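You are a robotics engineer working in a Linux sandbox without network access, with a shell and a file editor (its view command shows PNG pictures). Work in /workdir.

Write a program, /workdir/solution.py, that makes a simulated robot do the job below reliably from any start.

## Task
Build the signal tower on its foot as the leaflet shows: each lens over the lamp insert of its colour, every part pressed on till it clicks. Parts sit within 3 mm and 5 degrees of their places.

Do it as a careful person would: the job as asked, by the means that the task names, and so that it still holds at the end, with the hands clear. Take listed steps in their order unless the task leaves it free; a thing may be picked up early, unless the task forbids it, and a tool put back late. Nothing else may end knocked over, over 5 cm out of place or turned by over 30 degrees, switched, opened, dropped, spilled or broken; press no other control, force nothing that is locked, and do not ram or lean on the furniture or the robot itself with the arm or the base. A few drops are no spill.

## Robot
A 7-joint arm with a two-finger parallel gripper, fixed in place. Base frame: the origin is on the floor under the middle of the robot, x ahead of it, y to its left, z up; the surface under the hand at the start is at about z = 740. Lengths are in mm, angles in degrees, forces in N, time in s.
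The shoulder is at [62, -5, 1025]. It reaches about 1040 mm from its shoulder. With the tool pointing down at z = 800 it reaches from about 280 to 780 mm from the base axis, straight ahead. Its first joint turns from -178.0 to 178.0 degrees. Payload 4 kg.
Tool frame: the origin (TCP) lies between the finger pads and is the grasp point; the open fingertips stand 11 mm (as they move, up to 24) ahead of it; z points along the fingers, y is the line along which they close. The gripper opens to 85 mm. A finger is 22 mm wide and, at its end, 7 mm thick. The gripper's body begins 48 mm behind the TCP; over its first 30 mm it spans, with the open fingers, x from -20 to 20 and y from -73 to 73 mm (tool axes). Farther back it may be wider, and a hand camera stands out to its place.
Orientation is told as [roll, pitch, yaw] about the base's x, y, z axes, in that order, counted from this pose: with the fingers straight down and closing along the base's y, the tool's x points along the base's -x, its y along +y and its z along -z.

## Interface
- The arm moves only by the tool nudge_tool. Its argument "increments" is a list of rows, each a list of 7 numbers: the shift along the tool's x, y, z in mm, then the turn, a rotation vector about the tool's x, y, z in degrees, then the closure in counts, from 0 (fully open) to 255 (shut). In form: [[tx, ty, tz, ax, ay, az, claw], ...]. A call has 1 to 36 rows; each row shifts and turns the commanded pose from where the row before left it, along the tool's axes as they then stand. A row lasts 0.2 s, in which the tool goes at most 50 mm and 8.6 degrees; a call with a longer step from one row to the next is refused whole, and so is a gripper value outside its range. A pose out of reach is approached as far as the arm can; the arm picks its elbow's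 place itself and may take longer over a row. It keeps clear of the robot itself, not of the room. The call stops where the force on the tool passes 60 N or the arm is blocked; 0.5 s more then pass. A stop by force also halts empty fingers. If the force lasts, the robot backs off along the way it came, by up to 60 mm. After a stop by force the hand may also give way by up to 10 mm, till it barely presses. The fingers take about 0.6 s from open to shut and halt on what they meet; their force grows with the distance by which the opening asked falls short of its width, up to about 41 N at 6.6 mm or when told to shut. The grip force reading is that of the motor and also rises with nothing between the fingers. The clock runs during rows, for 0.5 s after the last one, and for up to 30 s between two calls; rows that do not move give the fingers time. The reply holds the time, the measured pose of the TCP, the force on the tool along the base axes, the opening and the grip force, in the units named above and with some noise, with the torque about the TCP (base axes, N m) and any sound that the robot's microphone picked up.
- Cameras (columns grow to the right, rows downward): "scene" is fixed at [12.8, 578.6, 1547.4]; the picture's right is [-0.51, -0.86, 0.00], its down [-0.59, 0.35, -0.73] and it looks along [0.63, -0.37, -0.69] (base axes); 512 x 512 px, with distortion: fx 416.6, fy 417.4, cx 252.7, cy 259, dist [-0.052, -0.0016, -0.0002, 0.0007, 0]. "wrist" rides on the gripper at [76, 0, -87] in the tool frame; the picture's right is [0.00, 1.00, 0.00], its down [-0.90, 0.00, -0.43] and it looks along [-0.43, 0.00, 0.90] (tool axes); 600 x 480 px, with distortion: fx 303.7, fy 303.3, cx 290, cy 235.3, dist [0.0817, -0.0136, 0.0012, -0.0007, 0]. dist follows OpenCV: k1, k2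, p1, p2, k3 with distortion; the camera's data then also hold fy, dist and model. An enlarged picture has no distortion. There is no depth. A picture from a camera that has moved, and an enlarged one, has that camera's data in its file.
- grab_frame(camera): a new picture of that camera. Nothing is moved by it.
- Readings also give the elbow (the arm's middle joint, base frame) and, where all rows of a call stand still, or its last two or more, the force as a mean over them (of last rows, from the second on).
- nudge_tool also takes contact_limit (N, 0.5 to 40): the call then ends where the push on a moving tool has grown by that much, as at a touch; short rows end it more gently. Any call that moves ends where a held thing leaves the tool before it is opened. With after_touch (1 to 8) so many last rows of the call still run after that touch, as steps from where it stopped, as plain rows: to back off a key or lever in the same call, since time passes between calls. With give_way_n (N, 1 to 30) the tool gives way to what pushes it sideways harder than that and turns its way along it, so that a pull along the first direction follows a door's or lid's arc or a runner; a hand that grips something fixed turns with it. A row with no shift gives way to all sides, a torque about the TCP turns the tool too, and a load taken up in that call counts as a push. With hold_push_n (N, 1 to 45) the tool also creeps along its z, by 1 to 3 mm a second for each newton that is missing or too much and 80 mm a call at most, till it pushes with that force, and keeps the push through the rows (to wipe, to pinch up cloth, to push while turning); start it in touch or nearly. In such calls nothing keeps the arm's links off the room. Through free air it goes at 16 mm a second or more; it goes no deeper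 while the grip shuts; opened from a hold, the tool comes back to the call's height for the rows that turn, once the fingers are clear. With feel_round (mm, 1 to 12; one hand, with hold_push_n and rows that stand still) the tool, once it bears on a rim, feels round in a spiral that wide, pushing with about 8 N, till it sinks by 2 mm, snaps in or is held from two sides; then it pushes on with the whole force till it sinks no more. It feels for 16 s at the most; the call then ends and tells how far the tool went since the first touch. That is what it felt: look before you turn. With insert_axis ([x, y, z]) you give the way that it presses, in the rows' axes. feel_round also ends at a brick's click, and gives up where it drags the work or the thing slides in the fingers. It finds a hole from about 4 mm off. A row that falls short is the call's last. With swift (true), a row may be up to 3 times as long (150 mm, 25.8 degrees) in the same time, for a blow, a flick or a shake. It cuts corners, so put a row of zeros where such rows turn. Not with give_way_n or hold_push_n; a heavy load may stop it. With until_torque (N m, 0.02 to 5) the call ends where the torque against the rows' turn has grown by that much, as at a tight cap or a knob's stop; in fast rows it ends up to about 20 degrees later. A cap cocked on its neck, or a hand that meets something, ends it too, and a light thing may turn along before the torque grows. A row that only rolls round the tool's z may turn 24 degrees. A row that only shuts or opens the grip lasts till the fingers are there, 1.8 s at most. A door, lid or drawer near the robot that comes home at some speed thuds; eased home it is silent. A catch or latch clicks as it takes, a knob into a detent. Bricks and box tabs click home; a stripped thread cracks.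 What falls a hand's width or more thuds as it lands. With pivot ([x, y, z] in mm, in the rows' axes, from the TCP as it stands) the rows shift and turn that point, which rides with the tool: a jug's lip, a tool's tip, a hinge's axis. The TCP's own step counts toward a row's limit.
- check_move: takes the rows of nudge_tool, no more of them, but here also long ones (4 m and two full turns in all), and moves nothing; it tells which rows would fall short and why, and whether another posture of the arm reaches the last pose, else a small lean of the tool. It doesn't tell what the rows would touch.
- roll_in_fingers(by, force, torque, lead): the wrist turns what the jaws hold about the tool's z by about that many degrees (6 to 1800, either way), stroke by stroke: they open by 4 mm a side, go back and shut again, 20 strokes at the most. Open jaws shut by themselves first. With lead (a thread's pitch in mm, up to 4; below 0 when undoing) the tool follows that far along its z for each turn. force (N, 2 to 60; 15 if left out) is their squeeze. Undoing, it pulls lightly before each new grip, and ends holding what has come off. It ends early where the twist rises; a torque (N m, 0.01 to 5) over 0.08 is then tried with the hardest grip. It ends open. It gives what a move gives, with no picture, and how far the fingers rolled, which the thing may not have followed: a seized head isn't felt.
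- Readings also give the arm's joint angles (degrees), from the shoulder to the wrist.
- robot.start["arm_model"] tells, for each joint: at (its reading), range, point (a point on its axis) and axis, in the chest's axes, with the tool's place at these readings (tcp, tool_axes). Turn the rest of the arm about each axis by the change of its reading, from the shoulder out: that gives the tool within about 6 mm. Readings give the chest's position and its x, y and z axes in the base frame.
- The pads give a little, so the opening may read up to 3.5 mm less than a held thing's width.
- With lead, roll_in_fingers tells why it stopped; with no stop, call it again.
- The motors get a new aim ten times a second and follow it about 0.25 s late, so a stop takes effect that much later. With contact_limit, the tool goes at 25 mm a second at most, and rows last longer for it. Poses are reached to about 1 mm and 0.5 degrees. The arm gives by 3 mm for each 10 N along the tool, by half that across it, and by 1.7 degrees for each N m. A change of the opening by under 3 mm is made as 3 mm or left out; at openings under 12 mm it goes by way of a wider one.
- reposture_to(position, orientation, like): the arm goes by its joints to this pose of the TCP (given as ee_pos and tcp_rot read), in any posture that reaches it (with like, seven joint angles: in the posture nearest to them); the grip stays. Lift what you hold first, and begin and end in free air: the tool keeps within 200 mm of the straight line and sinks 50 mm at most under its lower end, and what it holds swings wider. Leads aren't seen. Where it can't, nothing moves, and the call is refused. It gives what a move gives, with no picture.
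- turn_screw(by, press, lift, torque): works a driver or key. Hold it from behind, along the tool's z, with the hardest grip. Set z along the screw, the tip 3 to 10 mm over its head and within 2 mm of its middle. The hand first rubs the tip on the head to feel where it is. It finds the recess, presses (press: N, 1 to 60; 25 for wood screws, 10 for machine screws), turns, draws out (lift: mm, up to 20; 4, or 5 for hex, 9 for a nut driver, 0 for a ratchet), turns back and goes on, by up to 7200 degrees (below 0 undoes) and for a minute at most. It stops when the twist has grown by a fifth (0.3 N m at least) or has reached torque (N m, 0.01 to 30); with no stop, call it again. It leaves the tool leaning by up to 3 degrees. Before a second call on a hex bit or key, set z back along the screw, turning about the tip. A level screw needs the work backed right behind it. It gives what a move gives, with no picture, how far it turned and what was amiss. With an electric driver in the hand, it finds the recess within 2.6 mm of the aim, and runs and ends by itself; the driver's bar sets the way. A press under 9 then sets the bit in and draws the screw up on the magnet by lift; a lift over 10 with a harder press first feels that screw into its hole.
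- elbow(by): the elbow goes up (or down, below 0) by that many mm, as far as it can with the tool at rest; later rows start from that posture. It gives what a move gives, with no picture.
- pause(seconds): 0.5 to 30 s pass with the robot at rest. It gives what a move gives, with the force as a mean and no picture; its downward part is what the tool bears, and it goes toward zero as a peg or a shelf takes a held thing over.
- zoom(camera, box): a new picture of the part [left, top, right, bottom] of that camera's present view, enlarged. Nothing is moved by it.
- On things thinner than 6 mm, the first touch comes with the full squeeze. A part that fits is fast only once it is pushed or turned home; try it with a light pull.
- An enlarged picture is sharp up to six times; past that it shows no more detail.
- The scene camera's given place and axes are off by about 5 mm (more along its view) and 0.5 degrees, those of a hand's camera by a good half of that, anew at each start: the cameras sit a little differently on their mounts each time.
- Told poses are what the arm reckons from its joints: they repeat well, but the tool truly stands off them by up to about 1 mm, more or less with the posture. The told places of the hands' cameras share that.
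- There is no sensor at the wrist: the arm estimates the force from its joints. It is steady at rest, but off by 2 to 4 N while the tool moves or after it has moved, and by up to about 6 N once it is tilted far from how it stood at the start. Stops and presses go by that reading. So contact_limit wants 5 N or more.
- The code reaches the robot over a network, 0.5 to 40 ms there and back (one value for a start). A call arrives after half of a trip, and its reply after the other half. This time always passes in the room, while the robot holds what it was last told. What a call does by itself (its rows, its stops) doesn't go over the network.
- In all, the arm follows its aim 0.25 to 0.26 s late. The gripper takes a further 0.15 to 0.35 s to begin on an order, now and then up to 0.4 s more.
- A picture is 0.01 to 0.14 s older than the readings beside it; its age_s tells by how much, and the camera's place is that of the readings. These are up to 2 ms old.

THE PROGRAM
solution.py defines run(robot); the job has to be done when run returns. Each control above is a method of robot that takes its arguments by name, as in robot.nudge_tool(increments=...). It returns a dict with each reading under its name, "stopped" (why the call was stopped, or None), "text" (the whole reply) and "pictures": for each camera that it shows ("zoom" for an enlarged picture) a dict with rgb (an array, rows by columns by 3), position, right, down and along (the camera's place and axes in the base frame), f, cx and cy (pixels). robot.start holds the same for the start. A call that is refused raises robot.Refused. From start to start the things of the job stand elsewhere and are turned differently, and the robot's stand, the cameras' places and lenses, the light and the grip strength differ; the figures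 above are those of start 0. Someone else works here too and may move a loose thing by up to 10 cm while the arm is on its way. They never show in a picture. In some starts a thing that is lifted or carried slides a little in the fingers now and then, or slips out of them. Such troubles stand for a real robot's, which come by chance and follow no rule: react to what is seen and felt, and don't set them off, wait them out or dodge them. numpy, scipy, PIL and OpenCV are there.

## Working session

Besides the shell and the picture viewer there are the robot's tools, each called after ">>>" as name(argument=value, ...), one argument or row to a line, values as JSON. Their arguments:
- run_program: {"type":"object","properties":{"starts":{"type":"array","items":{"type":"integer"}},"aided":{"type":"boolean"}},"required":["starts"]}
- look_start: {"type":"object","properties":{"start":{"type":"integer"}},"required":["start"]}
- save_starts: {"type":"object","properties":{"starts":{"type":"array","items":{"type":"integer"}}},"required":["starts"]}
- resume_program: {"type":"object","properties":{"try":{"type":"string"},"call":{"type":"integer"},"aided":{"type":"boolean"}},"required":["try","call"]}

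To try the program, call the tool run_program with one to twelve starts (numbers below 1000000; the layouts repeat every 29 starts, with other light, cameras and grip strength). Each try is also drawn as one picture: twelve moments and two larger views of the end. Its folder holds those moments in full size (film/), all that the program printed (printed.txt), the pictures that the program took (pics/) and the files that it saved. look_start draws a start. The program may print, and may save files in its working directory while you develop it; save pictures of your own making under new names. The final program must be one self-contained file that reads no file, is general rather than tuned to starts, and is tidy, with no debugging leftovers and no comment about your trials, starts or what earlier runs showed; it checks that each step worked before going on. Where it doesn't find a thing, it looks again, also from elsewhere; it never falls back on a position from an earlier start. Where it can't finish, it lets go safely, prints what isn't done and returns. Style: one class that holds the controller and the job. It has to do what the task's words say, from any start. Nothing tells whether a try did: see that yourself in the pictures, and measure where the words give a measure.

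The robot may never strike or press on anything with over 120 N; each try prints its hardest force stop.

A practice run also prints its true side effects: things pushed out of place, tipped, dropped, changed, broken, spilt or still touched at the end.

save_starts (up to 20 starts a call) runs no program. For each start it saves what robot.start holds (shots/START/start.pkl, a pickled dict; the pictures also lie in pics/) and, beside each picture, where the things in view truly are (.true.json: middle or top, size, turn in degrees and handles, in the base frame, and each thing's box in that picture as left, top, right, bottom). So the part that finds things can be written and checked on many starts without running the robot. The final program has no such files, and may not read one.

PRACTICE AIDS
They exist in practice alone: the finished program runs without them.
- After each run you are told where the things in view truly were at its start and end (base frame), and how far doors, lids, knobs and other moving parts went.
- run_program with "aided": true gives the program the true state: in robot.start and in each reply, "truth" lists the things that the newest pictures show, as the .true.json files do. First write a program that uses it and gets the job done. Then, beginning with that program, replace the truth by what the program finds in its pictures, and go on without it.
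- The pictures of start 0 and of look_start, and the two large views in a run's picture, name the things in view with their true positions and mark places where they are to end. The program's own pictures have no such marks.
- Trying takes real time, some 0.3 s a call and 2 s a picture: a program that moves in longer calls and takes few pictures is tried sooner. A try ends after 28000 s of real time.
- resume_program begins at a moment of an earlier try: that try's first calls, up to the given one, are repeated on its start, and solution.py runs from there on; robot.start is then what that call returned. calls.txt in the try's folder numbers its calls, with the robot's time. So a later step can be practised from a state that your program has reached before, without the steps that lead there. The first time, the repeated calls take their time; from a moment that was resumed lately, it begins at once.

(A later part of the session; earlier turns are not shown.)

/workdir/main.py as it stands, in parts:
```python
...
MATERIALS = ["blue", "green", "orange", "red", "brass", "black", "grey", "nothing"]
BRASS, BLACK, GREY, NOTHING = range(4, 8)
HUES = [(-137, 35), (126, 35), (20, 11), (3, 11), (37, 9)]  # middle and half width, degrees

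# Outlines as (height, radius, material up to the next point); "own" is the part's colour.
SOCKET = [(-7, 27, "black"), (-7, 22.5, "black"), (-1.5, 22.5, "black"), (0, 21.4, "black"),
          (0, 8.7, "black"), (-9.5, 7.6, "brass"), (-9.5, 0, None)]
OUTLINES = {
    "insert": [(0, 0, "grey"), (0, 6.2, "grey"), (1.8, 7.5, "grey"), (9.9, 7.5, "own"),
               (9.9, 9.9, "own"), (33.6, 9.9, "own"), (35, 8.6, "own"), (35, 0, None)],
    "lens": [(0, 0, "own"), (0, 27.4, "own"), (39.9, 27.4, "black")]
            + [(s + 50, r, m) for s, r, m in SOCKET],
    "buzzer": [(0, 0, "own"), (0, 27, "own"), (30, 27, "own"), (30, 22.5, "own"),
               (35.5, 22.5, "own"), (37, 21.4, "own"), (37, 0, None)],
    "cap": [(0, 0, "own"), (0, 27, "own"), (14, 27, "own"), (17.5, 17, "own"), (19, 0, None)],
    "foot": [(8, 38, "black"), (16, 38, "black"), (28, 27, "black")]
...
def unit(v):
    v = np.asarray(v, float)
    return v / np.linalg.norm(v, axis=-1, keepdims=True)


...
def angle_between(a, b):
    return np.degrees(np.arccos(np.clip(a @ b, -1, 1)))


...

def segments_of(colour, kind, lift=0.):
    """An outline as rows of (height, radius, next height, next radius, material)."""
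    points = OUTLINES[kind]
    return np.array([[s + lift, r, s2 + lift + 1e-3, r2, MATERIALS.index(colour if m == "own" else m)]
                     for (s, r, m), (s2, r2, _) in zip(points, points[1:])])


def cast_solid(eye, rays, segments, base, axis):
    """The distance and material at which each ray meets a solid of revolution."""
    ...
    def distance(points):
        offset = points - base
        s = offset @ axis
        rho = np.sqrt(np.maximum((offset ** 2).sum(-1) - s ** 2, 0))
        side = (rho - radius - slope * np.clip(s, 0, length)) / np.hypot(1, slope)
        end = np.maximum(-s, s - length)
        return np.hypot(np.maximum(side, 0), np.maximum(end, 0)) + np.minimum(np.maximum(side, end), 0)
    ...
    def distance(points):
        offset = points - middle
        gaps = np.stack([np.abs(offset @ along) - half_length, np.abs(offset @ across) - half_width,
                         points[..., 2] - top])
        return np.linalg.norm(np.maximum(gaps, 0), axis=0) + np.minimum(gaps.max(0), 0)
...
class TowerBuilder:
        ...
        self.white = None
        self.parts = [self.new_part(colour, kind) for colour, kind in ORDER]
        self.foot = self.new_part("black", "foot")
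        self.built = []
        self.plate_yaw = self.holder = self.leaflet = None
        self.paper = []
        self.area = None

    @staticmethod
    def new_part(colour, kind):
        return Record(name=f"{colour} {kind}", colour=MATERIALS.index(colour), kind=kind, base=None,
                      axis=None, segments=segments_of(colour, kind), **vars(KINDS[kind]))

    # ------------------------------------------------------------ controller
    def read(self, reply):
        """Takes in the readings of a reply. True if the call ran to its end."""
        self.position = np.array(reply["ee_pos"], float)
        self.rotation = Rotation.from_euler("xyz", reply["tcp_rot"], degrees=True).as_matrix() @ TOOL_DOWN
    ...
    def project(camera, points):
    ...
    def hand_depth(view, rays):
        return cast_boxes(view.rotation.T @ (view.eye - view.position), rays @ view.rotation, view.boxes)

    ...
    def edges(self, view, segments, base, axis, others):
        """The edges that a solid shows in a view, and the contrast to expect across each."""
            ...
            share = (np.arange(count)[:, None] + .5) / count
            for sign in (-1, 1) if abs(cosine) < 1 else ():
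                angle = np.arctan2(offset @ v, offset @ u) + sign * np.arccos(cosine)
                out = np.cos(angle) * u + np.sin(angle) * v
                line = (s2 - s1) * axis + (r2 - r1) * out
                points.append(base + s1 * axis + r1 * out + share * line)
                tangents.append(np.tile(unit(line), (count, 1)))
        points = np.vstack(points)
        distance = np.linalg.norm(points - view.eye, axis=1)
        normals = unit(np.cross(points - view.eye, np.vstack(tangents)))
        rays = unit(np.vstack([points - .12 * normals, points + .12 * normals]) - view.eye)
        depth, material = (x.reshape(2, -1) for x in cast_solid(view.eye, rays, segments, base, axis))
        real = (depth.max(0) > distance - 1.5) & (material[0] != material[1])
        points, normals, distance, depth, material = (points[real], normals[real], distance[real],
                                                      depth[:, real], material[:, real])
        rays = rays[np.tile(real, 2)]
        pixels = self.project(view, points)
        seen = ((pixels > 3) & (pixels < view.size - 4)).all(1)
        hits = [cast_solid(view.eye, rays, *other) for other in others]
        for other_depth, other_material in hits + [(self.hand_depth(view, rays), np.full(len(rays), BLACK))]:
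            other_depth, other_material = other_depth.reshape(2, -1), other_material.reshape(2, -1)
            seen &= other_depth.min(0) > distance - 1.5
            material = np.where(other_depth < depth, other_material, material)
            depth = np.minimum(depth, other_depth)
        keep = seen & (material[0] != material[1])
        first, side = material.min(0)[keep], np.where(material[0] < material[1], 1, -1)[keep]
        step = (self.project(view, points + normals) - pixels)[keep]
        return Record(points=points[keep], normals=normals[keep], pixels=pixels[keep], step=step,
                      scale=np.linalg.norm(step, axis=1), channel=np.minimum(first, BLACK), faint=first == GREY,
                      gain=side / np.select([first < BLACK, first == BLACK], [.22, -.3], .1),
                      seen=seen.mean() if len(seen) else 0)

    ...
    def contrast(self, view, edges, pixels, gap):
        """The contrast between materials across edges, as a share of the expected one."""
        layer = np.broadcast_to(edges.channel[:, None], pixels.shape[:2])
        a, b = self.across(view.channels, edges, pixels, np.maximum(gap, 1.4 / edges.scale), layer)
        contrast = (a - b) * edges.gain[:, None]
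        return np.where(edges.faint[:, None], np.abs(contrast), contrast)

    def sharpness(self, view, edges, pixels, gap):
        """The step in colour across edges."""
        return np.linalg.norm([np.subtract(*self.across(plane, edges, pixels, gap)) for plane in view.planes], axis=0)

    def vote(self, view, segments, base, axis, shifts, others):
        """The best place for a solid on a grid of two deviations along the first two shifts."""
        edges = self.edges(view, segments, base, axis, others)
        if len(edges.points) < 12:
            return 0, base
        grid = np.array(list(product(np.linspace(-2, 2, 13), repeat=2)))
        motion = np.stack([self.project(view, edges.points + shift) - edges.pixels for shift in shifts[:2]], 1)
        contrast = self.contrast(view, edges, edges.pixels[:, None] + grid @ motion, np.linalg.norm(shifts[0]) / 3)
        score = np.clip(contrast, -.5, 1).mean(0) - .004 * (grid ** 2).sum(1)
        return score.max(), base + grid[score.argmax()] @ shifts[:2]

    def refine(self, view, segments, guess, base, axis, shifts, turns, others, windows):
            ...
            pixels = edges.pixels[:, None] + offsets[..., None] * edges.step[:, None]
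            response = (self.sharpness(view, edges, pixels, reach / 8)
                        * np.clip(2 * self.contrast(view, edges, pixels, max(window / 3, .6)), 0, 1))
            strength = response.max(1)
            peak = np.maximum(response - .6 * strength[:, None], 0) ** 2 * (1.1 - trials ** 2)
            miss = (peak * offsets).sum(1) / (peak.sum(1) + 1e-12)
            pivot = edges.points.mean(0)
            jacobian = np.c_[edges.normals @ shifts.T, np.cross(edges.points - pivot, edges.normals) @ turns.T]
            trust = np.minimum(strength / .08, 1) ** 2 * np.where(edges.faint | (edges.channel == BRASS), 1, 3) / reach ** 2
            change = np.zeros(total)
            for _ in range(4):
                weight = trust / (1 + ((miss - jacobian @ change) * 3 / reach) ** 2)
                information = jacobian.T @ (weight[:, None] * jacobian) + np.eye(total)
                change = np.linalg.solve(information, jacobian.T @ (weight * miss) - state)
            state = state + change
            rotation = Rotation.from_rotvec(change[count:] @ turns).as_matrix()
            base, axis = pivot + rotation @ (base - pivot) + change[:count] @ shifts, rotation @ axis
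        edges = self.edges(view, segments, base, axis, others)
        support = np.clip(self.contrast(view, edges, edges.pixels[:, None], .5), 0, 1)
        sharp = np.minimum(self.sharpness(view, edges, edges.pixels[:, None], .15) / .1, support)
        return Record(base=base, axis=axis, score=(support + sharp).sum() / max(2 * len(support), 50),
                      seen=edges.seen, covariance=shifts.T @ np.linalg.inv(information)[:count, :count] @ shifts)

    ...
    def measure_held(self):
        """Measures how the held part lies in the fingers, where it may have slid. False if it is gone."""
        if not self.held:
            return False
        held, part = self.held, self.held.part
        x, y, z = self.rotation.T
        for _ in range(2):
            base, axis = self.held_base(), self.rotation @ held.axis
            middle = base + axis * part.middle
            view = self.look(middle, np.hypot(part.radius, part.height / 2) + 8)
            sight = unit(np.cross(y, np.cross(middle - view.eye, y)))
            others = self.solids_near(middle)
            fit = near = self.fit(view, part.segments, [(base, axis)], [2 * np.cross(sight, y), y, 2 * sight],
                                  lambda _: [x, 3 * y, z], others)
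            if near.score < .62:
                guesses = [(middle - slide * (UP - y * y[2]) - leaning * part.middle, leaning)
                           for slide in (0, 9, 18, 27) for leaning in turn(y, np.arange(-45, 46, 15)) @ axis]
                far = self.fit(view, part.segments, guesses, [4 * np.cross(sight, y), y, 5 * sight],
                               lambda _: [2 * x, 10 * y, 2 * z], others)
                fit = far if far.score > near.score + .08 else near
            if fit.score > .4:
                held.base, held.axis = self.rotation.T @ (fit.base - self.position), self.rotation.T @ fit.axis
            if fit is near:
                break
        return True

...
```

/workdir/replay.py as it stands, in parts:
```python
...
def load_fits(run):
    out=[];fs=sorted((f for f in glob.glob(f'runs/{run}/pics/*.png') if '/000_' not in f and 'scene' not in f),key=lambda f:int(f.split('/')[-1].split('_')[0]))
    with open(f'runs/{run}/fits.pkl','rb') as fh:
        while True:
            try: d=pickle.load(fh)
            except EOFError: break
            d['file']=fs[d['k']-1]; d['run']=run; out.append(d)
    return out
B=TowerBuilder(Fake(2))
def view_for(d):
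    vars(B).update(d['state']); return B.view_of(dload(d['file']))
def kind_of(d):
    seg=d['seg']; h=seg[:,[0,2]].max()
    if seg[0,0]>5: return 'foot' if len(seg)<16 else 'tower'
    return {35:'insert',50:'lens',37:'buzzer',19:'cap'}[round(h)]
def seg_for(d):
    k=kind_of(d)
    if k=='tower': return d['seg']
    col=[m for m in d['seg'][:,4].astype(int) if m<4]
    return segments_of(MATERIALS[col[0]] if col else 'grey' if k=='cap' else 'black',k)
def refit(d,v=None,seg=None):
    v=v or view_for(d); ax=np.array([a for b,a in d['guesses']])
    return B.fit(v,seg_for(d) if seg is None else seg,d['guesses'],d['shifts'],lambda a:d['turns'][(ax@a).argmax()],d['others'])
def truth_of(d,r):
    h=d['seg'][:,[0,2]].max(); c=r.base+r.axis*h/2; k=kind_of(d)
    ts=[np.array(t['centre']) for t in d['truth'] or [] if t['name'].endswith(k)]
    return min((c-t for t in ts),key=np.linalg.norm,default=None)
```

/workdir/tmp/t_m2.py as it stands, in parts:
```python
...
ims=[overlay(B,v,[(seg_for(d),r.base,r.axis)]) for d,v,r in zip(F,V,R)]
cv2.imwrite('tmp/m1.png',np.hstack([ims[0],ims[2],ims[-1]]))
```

```bash
cd /workdir && cp main.py tmp/main_v1.py && python - <<'EOF'
s=open('main.py').read()
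def rep(a,b,n=1):
    global s
    assert s.count(a)==n,(s.count(a),a)
    s=s.replace(a,b)
# edge weights
rep('''        distance = np.linalg.norm(points - view.eye, axis=1)
        normals = unit(np.cross(points - view.eye, np.vstack(tangents)))
''','''        distance = np.linalg.norm(points - view.eye, axis=1)
        normals = np.cross(unit(points - view.eye), np.vstack(tangents))
        length, normals = np.linalg.norm(normals, axis=1), unit(normals)
''')
rep('''        points, normals, distance, depth, material = (points[real], normals[real], distance[real],
                                                      depth[:, real], material[:, real])
        rays = rays[np.tile(real, 2)]
''','''        points, normals, distance, length = points[real], normals[real], distance[real], length[real]
        rays, depth, material = rays[np.tile(real, 2)], depth[:, real], material[:, real]
''')
rep('''pixels=pixels[keep], step=step,
''','''pixels=pixels[keep], step=step, length=length[keep],
''')
rep('''seen=seen.mean() if len(seen) else 0)''','''seen=length[seen].sum() / max(length.sum(), 1))''')
rep('''        score = np.clip(contrast, -.5, 1).mean(0) - .004''','''        score = np.average(np.clip(contrast, -.5, 1), 0, edges.length) - .004''')
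rep('''            trust = np.minimum(strength / .08, 1) ** 2 * np.where(edges.faint | (edges.channel == BRASS), 1, 3) / reach ** 2
''','''            trust = (np.minimum(strength / .08, 1) ** 2 * edges.length / reach ** 2
                     * np.where(edges.faint | (edges.channel == BRASS), 1.2, 3.6))
''')
rep('''score=(support + sharp).sum() / max(2 * len(support), 50),''','''score=edges.length @ (support + sharp)[:, 0] / max(2 * edges.length.sum(), 44),''')
open('main.py','w').write(s)
EOF
cat tmp/t_refit.py; cat > tmp/t_cmp.py <<'EOF'
exec(open('replay.py').read())
from multiprocessing import Pool
def one(d):
    r=refit(d); o=d['result']; t=truth_of(d,r); t0=truth_of(d,o)
    return d['run'],d['n'],d['tag'],kind_of(d),o.score,r.score,r.seen,np.linalg.norm(r.base-o.base),angle_between(r.axis,o.axis),t0,t
ds=[d for run in sys.argv[1:] for d in load_fits(run)]
with Pool(8) as p: R=p.map(one,ds)
import collections
G=collections.defaultdict(list)
for r in R:
    G[r[2],r[3]].append(r)
    if r[7]>1.5 or r[8]>3 or r[5]<.58: print(r[0],r[1],r[2],r[3],'sc %.2f->%.2f seen %.2f moved %.1f ang %.1f'%r[4:9],r[9],r[10])
for k,v in G.items(): print(k,len(v),'old %.2f new %.2f min %.2f'%(np.mean([r[4] for r in v]),np.mean([r[5] for r in v]),min(r[5] for r in v)))
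EOF
nproc; time python tmp/t_cmp.py 023_start0 023_start13 023_start17
```

```text
exec(open('replay.py').read())
F=load_fits(sys.argv[1])
for d in F:
    if d['tag'] in sys.argv[2].split(','):
        v=view_for(d)
        if d['tag']=='measure_held':
            y=v.rotation[:,1];sight=unit(np.cross(y,np.cross(d['guesses'][0][0]+d['guesses'][0][1]*22-v.eye,y)));sp=2 if len(d['guesses'])==1 else 5
            d['shifts']=[sp*np.cross(sight,y),y,sp*sight]
        r=refit(d,v);o=d['result']
        print(d['n'],d['tag'][:7],kind_of(d),len(d['guesses']),f'{o.score:.2f}',truth_of(d,o),f'-> {r.score:.2f}',truth_of(d,r),'tool',v.rotation.T@(r.base-v.position),(lambda a:np.degrees([np.arctan2(a[0],-a[2]),a[1]]))(v.rotation.T@r.axis))
2
023_start0 115 measure_held insert sc 0.60->0.57 seen 1.00 moved 0.3 ang 0.5 [ 0.4 -0.6  0.6] [ 0.6 -0.8  0.5]
023_start0 115 measure_held insert sc 0.60->0.60 seen 1.00 moved 12.9 ang 13.5 [ 0.4 -0.6  0.6] [ 8.6 -3.9 -1.5]
023_start0 239 measure_held lens sc 0.56->0.57 seen 0.82 moved 0.0 ang 0.0 [ 1.2 -0.7  1. ] [ 1.2 -0.7  1. ]
023_start0 239 measure_held lens sc 0.56->0.57 seen 0.82 moved 0.1 ang 0.1 [ 1.2 -0.7  1. ] [ 1.2 -0.7  1. ]
023_start0 241 measure_held lens sc 0.57->0.57 seen 0.80 moved 0.0 ang 0.0 [ 1.2 -0.3  0.4] [ 1.2 -0.3  0.4]
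023_start0 241 measure_held lens sc 0.56->0.57 seen 0.80 moved 0.0 ang 0.0 [ 1.2 -0.3  0.4] [ 1.2 -0.3  0.4]
023_start0 269 measure_held insert sc 0.73->0.71 seen 1.00 moved 9.9 ang 27.3 [ 1.7 -1.4 -5.4] [ 0.5 -1.4  1. ]
023_start0 270 measure_held insert sc 0.73->0.53 seen 0.95 moved 0.2 ang 0.0 [ 1.5 -1.5 -4.8] [ 1.4 -1.5 -4.7]
023_start0 272 measure_held insert sc 0.71->0.49 seen 1.00 moved 0.0 ang 0.1 [-1.3 -2.1 -5.4] [-1.3 -2.1 -5.4]
023_start0 274 measure_held insert sc 0.71->0.50 seen 1.00 moved 0.1 ang 0.1 [-0.7 -1.8 -5. ] [-0.7 -1.9 -4.9]
023_start0 280 press insert sc 0.37->0.26 seen 0.89 moved 1.7 ang 1.6 [-3.4 -3.2 -1.8] [-4.2 -3.8 -2.6]
023_start17 23 inspect cap sc 0.49->0.54 seen 0.75 moved 1.2 ang 4.3 [-198.8  228.    18.5] [-197.5  227.1   18.6]
023_start17 46 tower_offset foot sc 0.52->0.52 seen 0.37 moved 0.0 ang 0.0 None None
023_start17 111 measure_held insert sc 0.68->0.66 seen 1.00 moved 3.0 ang 0.4 [ 0.6 -1.1  1.1] [ 0.5 -2.6 -1.5]
023_start17 213 measure_held insert sc 0.61->0.62 seen 1.00 moved 2.4 ang 4.7 [-0.5 -1.2  0.6] [0.8 0.4 0.2]
023_start17 213 measure_held insert sc 0.63->0.63 seen 1.00 moved 9.7 ang 12.0 [0.8 0.6 0.2] [ 2.7  6.4 -1.2]
023_start17 443 measure_held cap sc 0.53->0.49 seen 1.00 moved 0.2 ang 0.1 [ 0.  -1.5 -6. ] [ 0.1 -1.5 -6.1]
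023_start17 443 measure_held cap sc 0.73->0.70 seen 1.00 moved 3.6 ang 25.8 [-0.4 -1.7 -5.6] [-0.1 -1.7 -6.6]
023_start17 463 measure_held cap sc 0.53->0.53 seen 0.97 moved 0.7 ang 0.2 [-0.  -1.6 -2.5] [ 0.  -1.7 -1.9]
('calibrate', 'foot') 18 old 0.77 new 0.77 min 0.70
('inspect', 'insert') 51 old 0.84 new 0.83 min 0.70
('measure_held', 'insert') 59 old 0.71 new 0.70 min 0.49
('tower_offset', 'foot') 3 old 0.69 new 0.69 min 0.52
('press', 'insert') 10 old 0.81 new 0.82 min 0.26
('inspect', 'lens') 29 old 0.79 new 0.78 min 0.66
('measure_held', 'lens') 40 old 0.71 new 0.70 min 0.57
('tower_offset', 'tower') 19 old 0.85 new 0.84 min 0.59
('press', 'lens') 9 old 0.84 new 0.83 min 0.80
('inspect', 'buzzer') 7 old 0.75 new 0.78 min 0.71
('measure_held', 'buzzer') 5 old 0.86 new 0.82 min 0.72
('press', 'buzzer') 1 old 1.00 new 1.00 min 1.00
('inspect', 'cap') 72 old 0.89 new 0.89 min 0.54
('measure_held', 'cap') 93 old 0.77 new 0.77 min 0.49
('press', 'cap') 1 old 0.75 new 0.79 min 0.79
real	0m50.421s
user	1m37.071s
sys	0m1.265s
```

```bash
cd /workdir && cat > tmp/t_show.py <<'EOF'
exec(open('replay.py').read())
ims=[];C={}
for a in sys.argv[1:]:
    run,n=a.split(':'); C[run]=C.get(run) or load_fits(run)
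    d=[d for d in C[run] if d['n']==int(n)][0]; v=view_for(d); r=refit(d,v); seg=seg_for(d)
    e=B.edges(v,seg,r.base,r.axis,d['others'])
    sup=np.clip(B.contrast(v,e,e.pixels[:,None],.5),0,1); sh=np.minimum(B.sharpness(v,e,e.pixels[:,None],.15)/.1,sup); s=((sup+sh)/2)[:,0]
    im=(255*(v.rgb/255.)**.7).astype(np.uint8)[...,::-1].copy()
    for (u,w),x in zip(e.pixels,s): cv2.circle(im,(int(u*16),int(w*16)),32,(255,255,0) if x>.6 else (0,255,255) if x>.3 else (255,0,255),-1,cv2.LINE_AA,4)
    cv2.putText(im,f'{a} {r.score:.2f} {r.seen:.2f}',(5,25),0,.7,(0,255,255),2); ims.append(cv2.resize(im,(540,432)))
while len(ims)%3: ims.append(ims[0]*0)
cv2.imwrite('tmp/m1.png',np.vstack([np.hstack(ims[i:i+3]) for i in range(0,len(ims),3)]))
EOF
python tmp/t_show.py 023_start0:115 023_start17:111 023_start17:213 023_start0:265 023_start0:239 023_start17:443
```

```text
(no output)
```

View /workdir/tmp/m1.png

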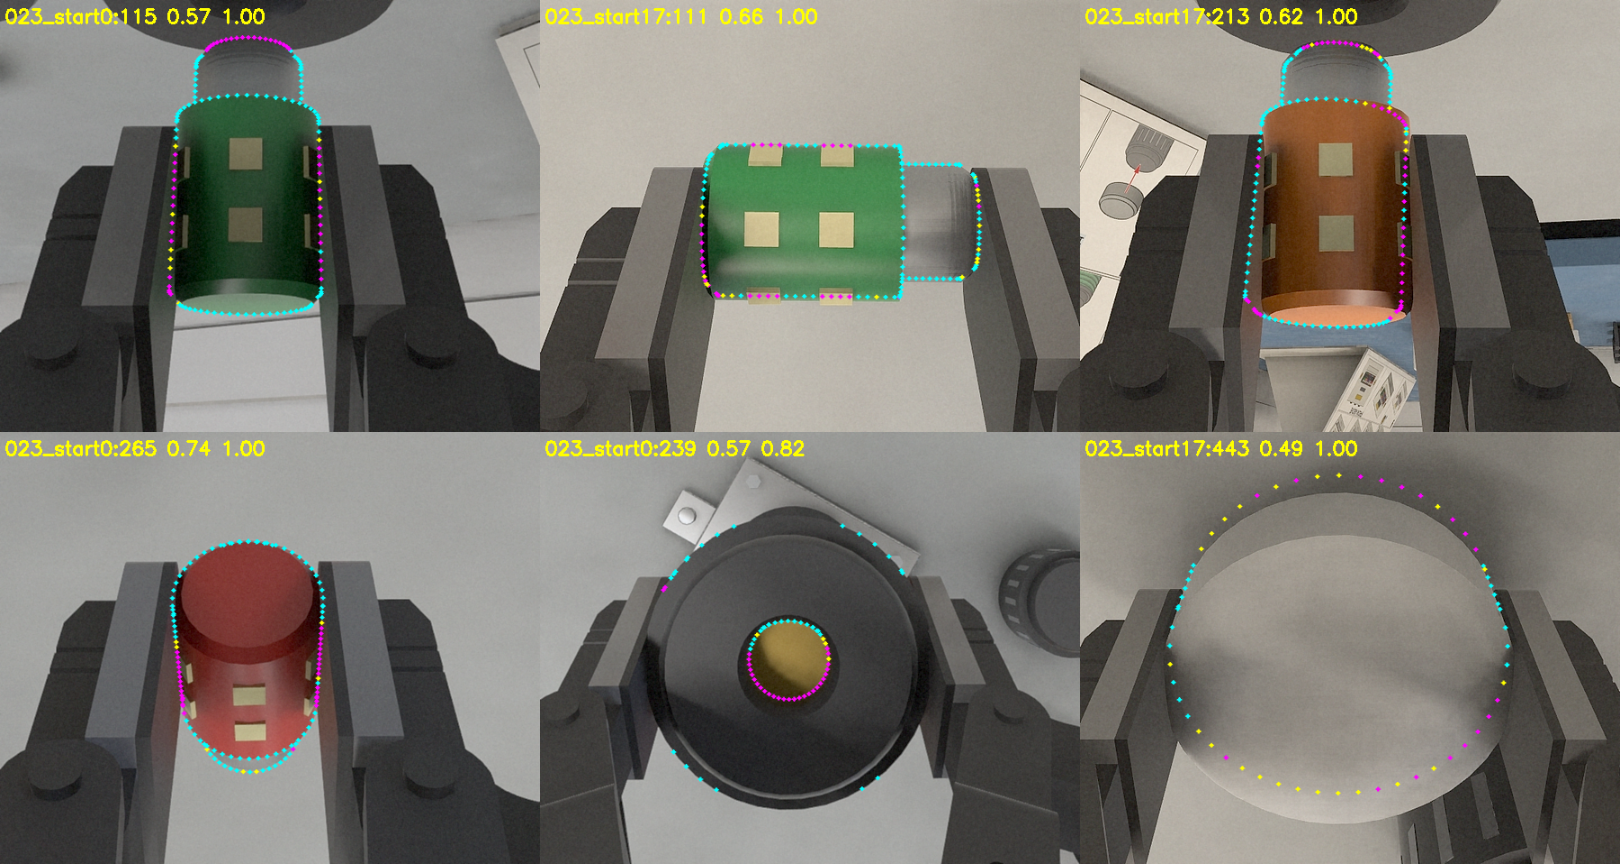

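```bash
cd /workdir && cat tmp/t_model.py; python - <<'EOF'
exec(open('/workdir/replay.py').read())
for run in ('023_start0','023_start13','023_start17'):
    ds=[d for d in load_fits(run) if kind_of(d)=='cap']
    print(run,[(d['n'],d['tag'][:3]) for d in ds][:14],[t for t in ds[2]['truth'] if 'cap' in t['name']][:1])
EOF
python tmp/t_show.py 023_start0:392 023_start0:417 023_start13:195 023_start13:202 023_start17:444 023_start17:464 2>&1 | tail -1
```

```text
exec(open('replay.py').read())
np.set_printoptions(precision=2)
def misses(v,seg,r,others,window):
    e=B.edges(v,seg,r.base,r.axis,others); trials=np.linspace(-1,1,33)
    reach=np.maximum(window,2.2/e.scale); off=reach[:,None]*trials; px=e.pixels[:,None]+off[...,None]*e.step[:,None]
    resp=B.sharpness(v,e,px,reach/16)*np.clip(2*B.contrast(v,e,px,.6),0,1); st=resp.max(1)
    pk=np.maximum(resp-.7*st[:,None],0)**2
    return e,(pk*off).sum(1)/(pk.sum(1)+1e-12),np.minimum(st/.08,1)**2
def solve(kind,runs,free,iters=(1.5,1,.7,.5,.4),minscore=.6):
    F=[d for run in runs for d in load_fits(run) if kind_of(d)==kind and d['result'].score>minscore and d['tag']!='press']
    F=list({(d['run'],d['n']):d for d in F}.values())[:40]
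    V=[view_for(d) for d in F]; R=[d['result'] for d in F]
    for w in iters:
        O=np.array([p[:2] for p in OUTLINES[kind]],float); n=len(O); H=np.zeros((2*n,2*n)); g=np.zeros(2*n); keep=[]
        for d,v,r in zip(F,V,R):
            e,m,t=misses(v,seg_for(d),r,d['others'],w)
            s=(e.points-r.base)@r.axis; rad=e.points-r.base-s[:,None]*r.axis; rho=np.linalg.norm(rad,axis=1); rad/=rho[:,None]
            J=np.zeros((len(s),n,2)); P=np.c_[s,rho]
            for i in range(len(s)):
                dd=O[1:]-O[:-1]; u=np.clip(((P[i]-O[:-1])*dd).sum(1)/(dd**2).sum(1),0,1); k=np.linalg.norm(O[:-1]+u[:,None]*dd-P[i],axis=1).argmin()
                dirs=np.array([e.normals[i]@r.axis,e.normals[i]@rad[i]]); J[i,k]+=(1-u[k])*dirs; J[i,k+1]+=u[k]*dirs
            J=J.reshape(len(s),-1); piv=e.points.mean(0); uv=np.array(square_to(r.axis))
            K=np.c_[e.normals,np.cross(e.points-piv,e.normals)@uv.T]; wt=t/(1+(m*2/w)**2)/.3**2
            tilt=(.05 if abs(r.axis[2])>.999 and d['tag']!='measure_held' else 5)
            A=K.T@(wt[:,None]*K)+np.diag([.02,.02,.02]+[1/np.radians(tilt)**2]*2); Bm=K.T@(wt[:,None]*J); Ai=np.linalg.inv(A)
            H+=J.T@(wt[:,None]*J)-Bm.T@Ai@Bm; g+=J.T@(wt*m)-Bm.T@Ai@(K.T@(wt*m)); keep.append((Ai,Bm,K.T@(wt*m),piv,uv,np.sqrt((wt*m*m).sum()/wt.sum())))
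        M=np.zeros((2*n,len(free)))
        for j,grp in enumerate(free):
            for i,c in grp: M[2*i+c,j]=1
        C=np.linalg.inv(M.T@H@M+np.eye(len(free))); x=M@C@M.T@g
        OUTLINES[kind]=[(s+x[2*i],r+x[2*i+1],m) for i,(s,r,m) in enumerate(OUTLINES[kind])]
        for r,(Ai,Bm,b,piv,uv,_) in zip(R,keep):
            c=Ai@(b-Bm@x); rot=Rotation.from_rotvec(c[3:]@uv).as_matrix(); r.base=piv+rot@(r.base-piv)+c[:3]; r.axis=rot@r.axis
    print(kind,len(F),'rms',np.mean([k[-1] for k in keep]).round(3),[(round(float(s),2),round(float(r),2)) for s,r,m in OUTLINES[kind]],np.sqrt(np.diag(C)))
    return F,V,R
if __name__=='__main__':
    runs=['021_start2']
    solve('insert',runs,[[(1,1)],[(2,0)],[(2,1),(3,1)],[(3,0),(4,0)],[(5,0)],[(6,1)],[(4,1),(5,1)]])
    F,V,R=solve('lens',runs,[[(1,1)],[(2,0)],[(2,1)],[(4,1),(5,1)],[(5,0)],[(6,1)],[(7,1)],[(8,1)],[(8,0),(9,0)]])
    solve('buzzer',runs,[[(1,1)],[(2,0),(3,0)],[(3,1),(4,1)],[(5,1)]])
023_start0 [(394, 'ins'), (396, 'ins'), (398, 'ins'), (401, 'mea'), (407, 'mea'), (409, 'mea'), (411, 'mea'), (417, 'pre')] [{'name': 'grey tower cap', 'centre': [792.0, 59.0, 749.0], 'size': [54.0, 54.0, 19.0], 'yaw': -37.0, 'tilt': 0, 'foot_top_z': [740.0, 759.0]}]
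023_start13 [(191, 'ins'), (195, 'ins'), (197, 'ins'), (199, 'ins'), (202, 'mea'), (204, 'mea'), (206, 'mea'), (208, 'mea'), (216, 'ins'), (218, 'ins'), (220, 'ins'), (223, 'mea'), (225, 'mea'), (227, 'mea')] [{'name': 'grey tower cap', 'centre': [578.0, -353.0, 749.0], 'size': [54.0, 54.0, 19.0], 'yaw': -39.0, 'tilt': 0, 'foot_top_z': [740.0, 759.0]}]
023_start17 [(23, 'ins'), (284, 'ins'), (286, 'ins'), (288, 'ins'), (291, 'mea'), (295, 'mea'), (297, 'mea'), (299, 'mea'), (306, 'ins'), (308, 'ins'), (310, 'ins'), (313, 'mea'), (315, 'mea'), (317, 'mea')] [{'name': 'grey tower cap', 'centre': [801.0, -95.0, 749.0], 'size': [54.0, 54.0, 19.0], 'yaw': 44.0, 'tilt': 0, 'foot_top_z': [740.0, 759.0]}]
IndexError: list index out of range
```

```bash
cd /workdir && python tmp/t_show.py 023_start0:394 023_start0:417 023_start13:195 023_start13:202 023_start17:444 023_start17:464 2>&1 | tail -1
```

```text
(no output)
```

View /workdir/tmp/m1.png

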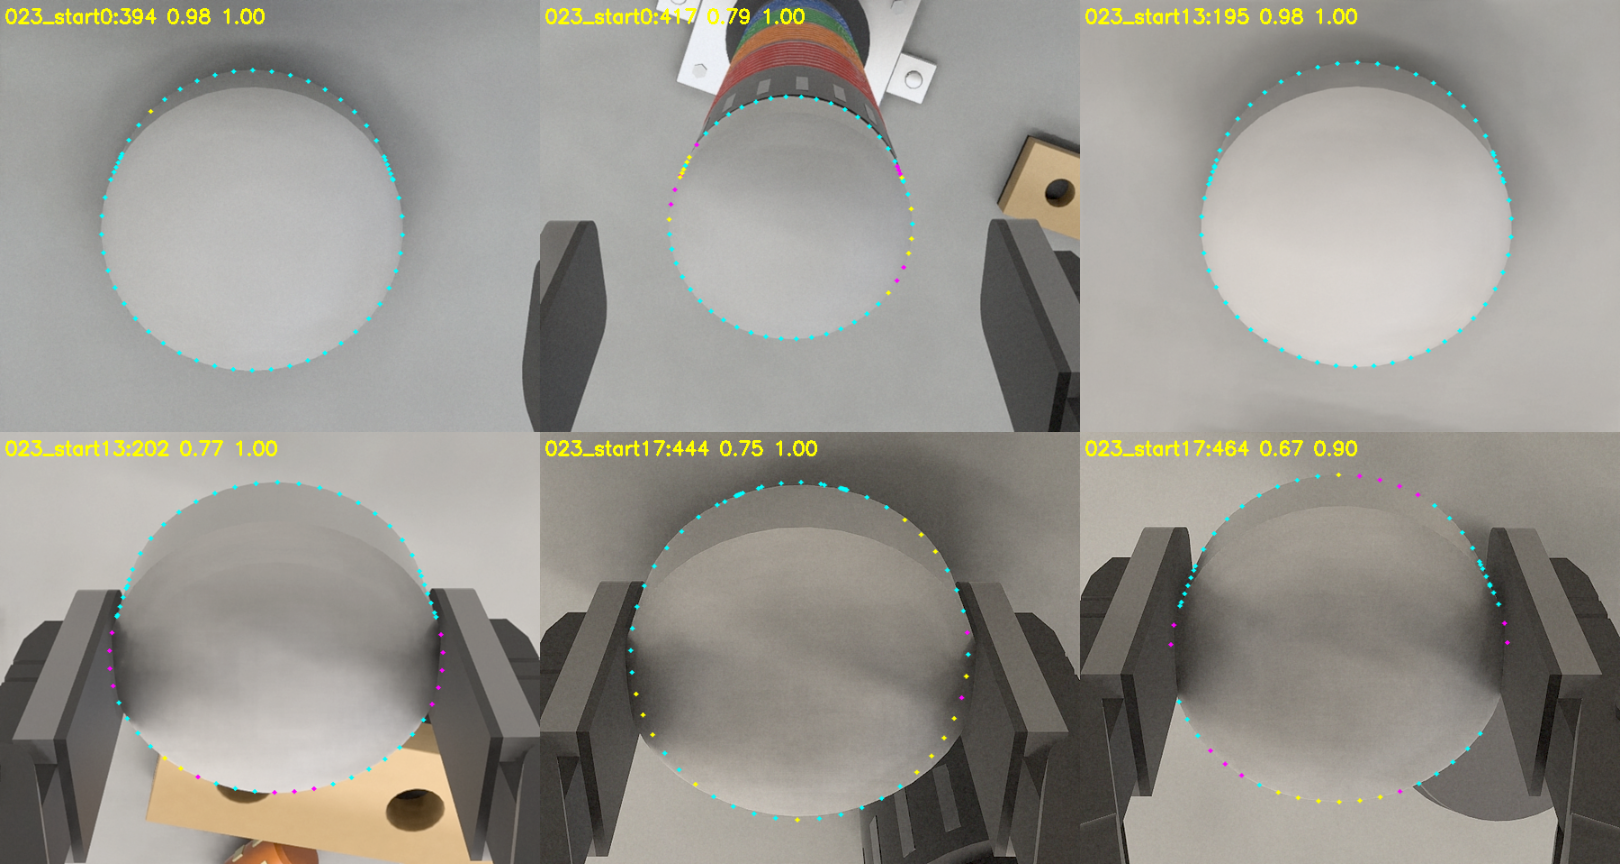

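```bash
cd /workdir && awk -F'[][ ]' '$2>=436 && $2<=448' runs/023_start17/log.txt | cut -c1-170; grep -h "measure_held" runs/023_start1[37]/log.txt runs/023_start0/log.txt runs/021*/log.txt | awk '{ match($0,/base \[[^]]*\]/); b=substr($0,RSTART+6,RLENGTH-7); split(b,v," "); match($0,/lean [-0-9.]*/); l=substr($0,RSTART+5,RLENGTH-5); split($1,n,"["); if (n[2]-pn<12 && n[2]>pn && ((v[1]-px)^2+(v[3]-pz)^2>6)) print $1, "dx",v[1]-px,"dz",v[3]-pz,"lean",pl,"->",l; px=v[1];pz=v[3];pl=l;pn=n[2]}'
```

```text
[437 588]   measure_held -> sc 0.75/1.00 base [ 0.2  1.3 23.7] lean 0.7 y -0.2 TERR [ 0.3 -1.1  0.9] 
[437 588]  pick -> True 
[437 588]  put 
[438 590]   lower [621.2 276.6 740.7] tower False tilt 0 q [26. 54. -1. 62.  1. 64.  3.]
[439 590]    measure_held -> sc 0.78/1.00 base [ 0.4  1.1 23.7] lean 0.6 y -0.1 TERR [ 0.5 -1.5  1.6] 
[441 591]    measure_held -> sc 0.80/1.00 base [ 0.2  1.3 23.8] lean 0.6 y -0.1 TERR [ 0.1 -1.6  1. ] 
[444 594]    measure_held -> sc 0.74/1.00 base [-4.9  0.8 22.6] lean 24.5 y 0.2 TERR [-1.  -2.  -5.7] 
[446 598]      .nudge 4 at [616.5 274.8 766.5] err [ 1.  -0.3  2.6] F [-2.8, -2.4, 4.5] w 53.6  
[446 598]   lower -> True [-0.  -0.2  3.2] 
[447 599]     .nudge 1 at [616.  274.5 766.4] err [-0.5 -0.3 -0.1] F [-2.11, -2.6, -0.28] w 64.1  
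[448 601]     .nudge 6 at [616.  274.5 859.5] err [-0.5 -0.3 -2. ] F [-1.5, -1.6, -0.7] w 64.1  
[448 601]  plan_grip -> red insert None 
[448 601]  plan_grip -> grey cap pos [623.1 277.6 767.1] tilt 10 q [26. 48.  0. 75. -1. 47.  5.] cost 221 open 70 lean 10.0 base [-6.3 -0.  23.5] y 0 
[448 601]  pick grey cap
[47 dx 2.4 dz 0.6 lean 80.8 -> 80.4
[111 dx -2.6 dz 0.5 lean -166.6 -> -172.3
[135 dx 3.4 dz -6.1 lean -80.2 -> -88.7
[444 dx -5.1 dz -1.2 lean 0.6 -> 24.5
[270 dx 1.3 dz 9.7 lean 71.8 -> 41.4
[83 dx 0.4 dz 3.2 lean 2.5 -> 1.2
[120 dx -5.2 dz 9 lean -87.5 -> -80.9
[126 dx 5.8 dz -8.4 lean -80.9 -> -87.3
[152 dx -2 dz 2.5 lean -39.0 -> -35.5
[154 dx 2.7 dz -2.8 lean -35.5 -> -39.7
```

```bash
cd /workdir && python - <<'EOF'
s=open('main.py').read()
def rep(a,b,n=1):
    global s
    assert s.count(a)==n,(s.count(a),a)
    s=s.replace(a,b)
rep('''# Outlines as (height, radius, material up to the next point); "own" is the part's colour.
SOCKET = [(-7, 27, "black"), (-7, 22.5, "black"), (-1.5, 22.5, "black"), (0, 21.4, "black"),
          (0, 8.7, "black"), (-9.5, 7.6, "brass"), (-9.5, 0, None)]
OUTLINES = {
    "insert": [(0, 0, "grey"), (0, 6.2, "grey"), (1.8, 7.5, "grey"), (9.9, 7.5, "own"),
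               (9.9, 9.9, "own"), (33.6, 9.9, "own"), (35, 8.6, "own"), (35, 0, None)],
''','''# Outlines as (height, radius, material up to the next point); "own" is the part's colour.
# A "top" face is told from the rest of its material by its shading.
SOCKET = [(-7, 27, "black"), (-7, 22.5, "black"), (-1.5, 22.5, "black"), (0, 21.4, "black top"),
          (0, 8.7, "black"), (-9.5, 7.6, "brass"), (-9.5, 0, None)]
OUTLINES = {
    "insert": [(0, 0, "grey"), (0, 6.2, "grey"), (1.8, 7.5, "grey"), (9.9, 7.5, "own"),
               (9.9, 9.9, "own"), (33.6, 9.9, "own"), (35, 8.6, "own top"), (35, 0, None)],
''')
rep('''(35.5, 22.5, "own"), (37, 21.4, "own"), (37, 0, None)],''','''(35.5, 22.5, "own"), (37, 21.4, "own top"), (37, 0, None)],''')
rep('''(14, 27, "own"), (17.5, 17, "own"), (19, 0, None)],''','''(14, 27, "own top"), (17.5, 17, "own top"), (19, 0, None)],''')
rep('''BRASS, BLACK, GREY, NOTHING = range(4, 8)
''','''BRASS, BLACK, GREY, NOTHING, TOP = range(4, 9)
''')
rep('''    return np.array([[s + lift, r, s2 + lift + 1e-3, r2, MATERIALS.index(colour if m == "own" else m)]
                     for (s, r, m), (s2, r2, _) in zip(points, points[1:])])
''','''    return np.array([[s, r, s2 + 1e-3, r2, MATERIALS.index(m.replace("own", colour).split()[0]) + TOP * ("top" in m)]
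                     for (s, r, m), (s2, r2, _) in zip(points, points[1:])])
''')
rep('def segments_of(colour, kind, lift=0.):','def segments_of(colour, kind):')
a=s.index('        hits = [cast_solid(view.eye, rays, *other) for other in others]')
b=s.index('    @staticmethod\n    def across')
s=s[:a]+'''        hand = self.hand_depth(view, rays)
        mirrored = (hand.reshape(2, -1) < depth).any(0) & (material.min(0) < BRASS)
        hits = [cast_solid(view.eye, rays, *other) for other in others]
        for other_depth, other_material in hits + [(hand, np.full(len(rays), BLACK))]:
            other_depth, other_material = other_depth.reshape(2, -1), other_material.reshape(2, -1)
            seen &= other_depth.min(0) > distance - 1.5
            material = np.where(other_depth < depth, other_material, material)
            depth = np.minimum(depth, other_depth)
        keep = seen & ~mirrored & (material[0] != material[1])
        a, b = material[:, keep] % TOP
        first = np.where(a == b, GREY, np.minimum(a, b))
        step = (self.project(view, points + normals) - pixels)[keep]
        return Record(points=points[keep], normals=normals[keep], pixels=pixels[keep], step=step,
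                      length=length[keep] * np.where(a == b, .5, 1), scale=np.linalg.norm(step, axis=1),
                      channel=np.minimum(first, BLACK), faint=first == GREY,
                      gain=np.where(a < b, 1, -1) / np.select([first < BLACK, first == BLACK], [.22, -.3], .1),
                      seen=length[seen].sum() / max(length.sum(), 1))

'''+s[b:]
rep('for slide in (0, 9, 18, 27)','for slide in (-9, 0, 9, 18, 27)')
open('main.py','w').write(s)
s=open('replay.py').read()
s=s.replace("col=[m for m in d['seg'][:,4].astype(int) if m<4]","col=[m for m in d['seg'][:,4].astype(int)%8 if m<4]")
open('replay.py','w').write(s)
EOF
sed -i 's/Pool(8)/Pool(2)/' tmp/t_cmp.py; time python tmp/t_cmp.py 023_start0 023_start13 023_start17 021_start2
```

```text
023_start0 239 measure_held lens sc 0.56->0.66 seen 0.85 moved 2.4 ang 3.5 [ 1.2 -0.7  1. ] [ 0.6 -1.2  1.5]
023_start0 241 measure_held lens sc 0.56->0.69 seen 0.83 moved 5.6 ang 7.1 [ 1.2 -0.3  0.4] [-0.5 -1.   2.8]
023_start0 269 measure_held insert sc 0.73->0.76 seen 1.00 moved 9.5 ang 28.4 [ 1.7 -1.4 -5.4] [ 0.9 -1.3  0.3]
023_start0 270 measure_held insert sc 0.73->0.50 seen 0.97 moved 0.3 ang 0.1 [ 1.5 -1.5 -4.8] [ 1.3 -1.6 -4.6]
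023_start0 272 measure_held insert sc 0.71->0.54 seen 1.00 moved 0.1 ang 0.1 [-1.3 -2.1 -5.4] [-1.3 -2.1 -5.3]
023_start0 274 measure_held insert sc 0.71->0.52 seen 1.00 moved 0.3 ang 0.2 [-0.7 -1.8 -5. ] [-0.7 -1.9 -5.3]
023_start0 280 press insert sc 0.37->0.34 seen 0.95 moved 1.8 ang 3.1 [-3.4 -3.2 -1.8] [-3.7 -3.3 -3. ]
023_start17 23 inspect cap sc 0.49->0.55 seen 0.73 moved 1.3 ang 4.0 [-198.8  228.    18.5] [-197.5  227.5   18.6]
023_start17 46 tower_offset foot sc 0.52->0.54 seen 0.38 moved 0.1 ang 0.0 None None
023_start17 213 measure_held insert sc 0.63->0.62 seen 1.00 moved 9.8 ang 12.7 [0.8 0.6 0.2] [ 2.7  6.3 -1.2]
023_start17 443 measure_held cap sc 0.53->0.59 seen 1.00 moved 2.5 ang 3.2 [ 0.  -1.5 -6. ] [-1.5 -2.5 -3.9]
023_start17 443 measure_held cap sc 0.73->0.70 seen 1.00 moved 3.6 ang 25.8 [-0.4 -1.7 -5.6] [-0.1 -1.7 -6.6]
023_start17 463 measure_held cap sc 0.53->0.53 seen 0.97 moved 1.0 ang 0.9 [-0.  -1.6 -2.5] [-0.4 -1.8 -1.7]
021_start2 10 calibrate foot sc 0.98->0.78 seen 1.00 moved 3.0 ang 0.0 None None
021_start2 14 calibrate foot sc 0.99->0.74 seen 1.00 moved 3.6 ang 0.0 None None
021_start2 17 calibrate foot sc 0.98->0.78 seen 1.00 moved 3.6 ang 0.0 None None
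021_start2 59 press insert sc 0.69->0.82 seen 0.93 moved 2.3 ang 2.8 [-0.8 -1.  -0.6] [-0.4 -0.3  1.1]
021_start2 77 measure_held lens sc 0.18->0.18 seen 0.76 moved 1.3 ang 0.3 [ 0.2 -0.7 23.7] [-0.4 -1.1 22.7]
021_start2 77 measure_held lens sc 0.51->0.48 seen 0.84 moved 22.5 ang 25.1 [ 0.5 -0.3  4.6] [-0.7 -2.6 20.3]
021_start2 120 measure_held insert sc 0.62->0.63 seen 0.70 moved 10.8 ang 6.3 [5.7 4.3 6.4] [ 0.4 -1.1  1.4]
021_start2 126 measure_held insert sc 0.92->0.58 seen 1.00 moved 8.5 ang 6.1 [-0.7 -1.4 -0.9] [-4.  -2.3 -6.9]
021_start2 150 measure_held insert sc 0.66->0.62 seen 1.00 moved 1.5 ang 2.1 [ 0.1 -2.5  1.4] [-0.1 -1.4  1.8]
021_start2 152 measure_held insert sc 0.71->0.60 seen 1.00 moved 4.0 ang 4.4 [ 2.  -4.6  0.2] [ 0.9 -2.1  1. ]
021_start2 161 press insert sc 0.85->0.88 seen 0.93 moved 2.0 ang 0.4 [-1.2 -0.4 -0.9] [-0.6 -0.5  0.9]
021_start2 179 measure_held lens sc 0.76->0.76 seen 0.77 moved 2.9 ang 0.2 [-0.1 -1.1  3.8] [-1.2 -1.   1.1]
021_start2 185 measure_held lens sc 0.69->0.70 seen 0.76 moved 2.2 ang 0.1 [-0.5 -0.8  3.1] [-1.4 -0.8  1.1]
021_start2 185 measure_held lens sc 0.69->0.70 seen 0.77 moved 2.3 ang 0.1 [-0.5 -0.8  3. ] [-1.4 -0.8  0.9]
021_start2 187 measure_held lens sc 0.71->0.73 seen 0.77 moved 2.3 ang 0.1 [ 0.1 -0.9  3.3] [-0.7 -0.8  1.2]
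021_start2 189 measure_held lens sc 0.69->0.70 seen 0.78 moved 2.2 ang 0.1 [-0.5 -0.8  2.8] [-1.4 -0.8  0.8]
021_start2 189 measure_held lens sc 0.69->0.69 seen 0.79 moved 2.2 ang 0.1 [-0.5 -0.8  2.8] [-1.4 -0.8  0.7]
021_start2 227 press insert sc 0.81->0.86 seen 0.93 moved 1.8 ang 0.5 [-0.6 -0.6  0.4] [-0.1 -0.9  2. ]
021_start2 298 press insert sc 0.90->0.94 seen 0.93 moved 2.2 ang 0.4 [-0.9 -0.3 -1.5] [-0.2 -0.4  0.5]
('calibrate', 'foot') 24 old 0.80 new 0.80 min 0.74
('inspect', 'insert') 70 old 0.83 new 0.82 min 0.69
('measure_held', 'insert') 85 old 0.73 new 0.72 min 0.50
('tower_offset', 'foot') 4 old 0.74 new 0.75 min 0.54
('press', 'insert') 14 old 0.81 new 0.85 min 0.34
('inspect', 'lens') 41 old 0.80 new 0.78 min 0.68
('measure_held', 'lens') 60 old 0.71 new 0.71 min 0.18
('tower_offset', 'tower') 28 old 0.86 new 0.85 min 0.59
('press', 'lens') 13 old 0.83 new 0.80 min 0.74
('inspect', 'buzzer') 10 old 0.76 new 0.78 min 0.73
('measure_held', 'buzzer') 9 old 0.91 new 0.81 min 0.72
('press', 'buzzer') 2 old 1.00 new 0.91 min 0.89
('inspect', 'cap') 72 old 0.89 new 0.90 min 0.55
('measure_held', 'cap') 93 old 0.77 new 0.76 min 0.53
('press', 'cap') 1 old 0.75 new 0.72 min 0.72
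real	1m7.074s
user	2m7.877s
sys	0m0.836s
```

```bash
cd /workdir && sed -i "s/run,n=a.split(':');/run,n,*ix=a.split(':');/; s/if d\['n'\]==int(n)\]\[0\]/if d['n']==int(n)][-1 if ix else 0]/" tmp/t_show.py && python tmp/t_show.py 023_start0:241 023_start0:241:1 023_start17:443:1 021_start2:77:1 021_start2:126 021_start2:152
```

```text
(no output)
```

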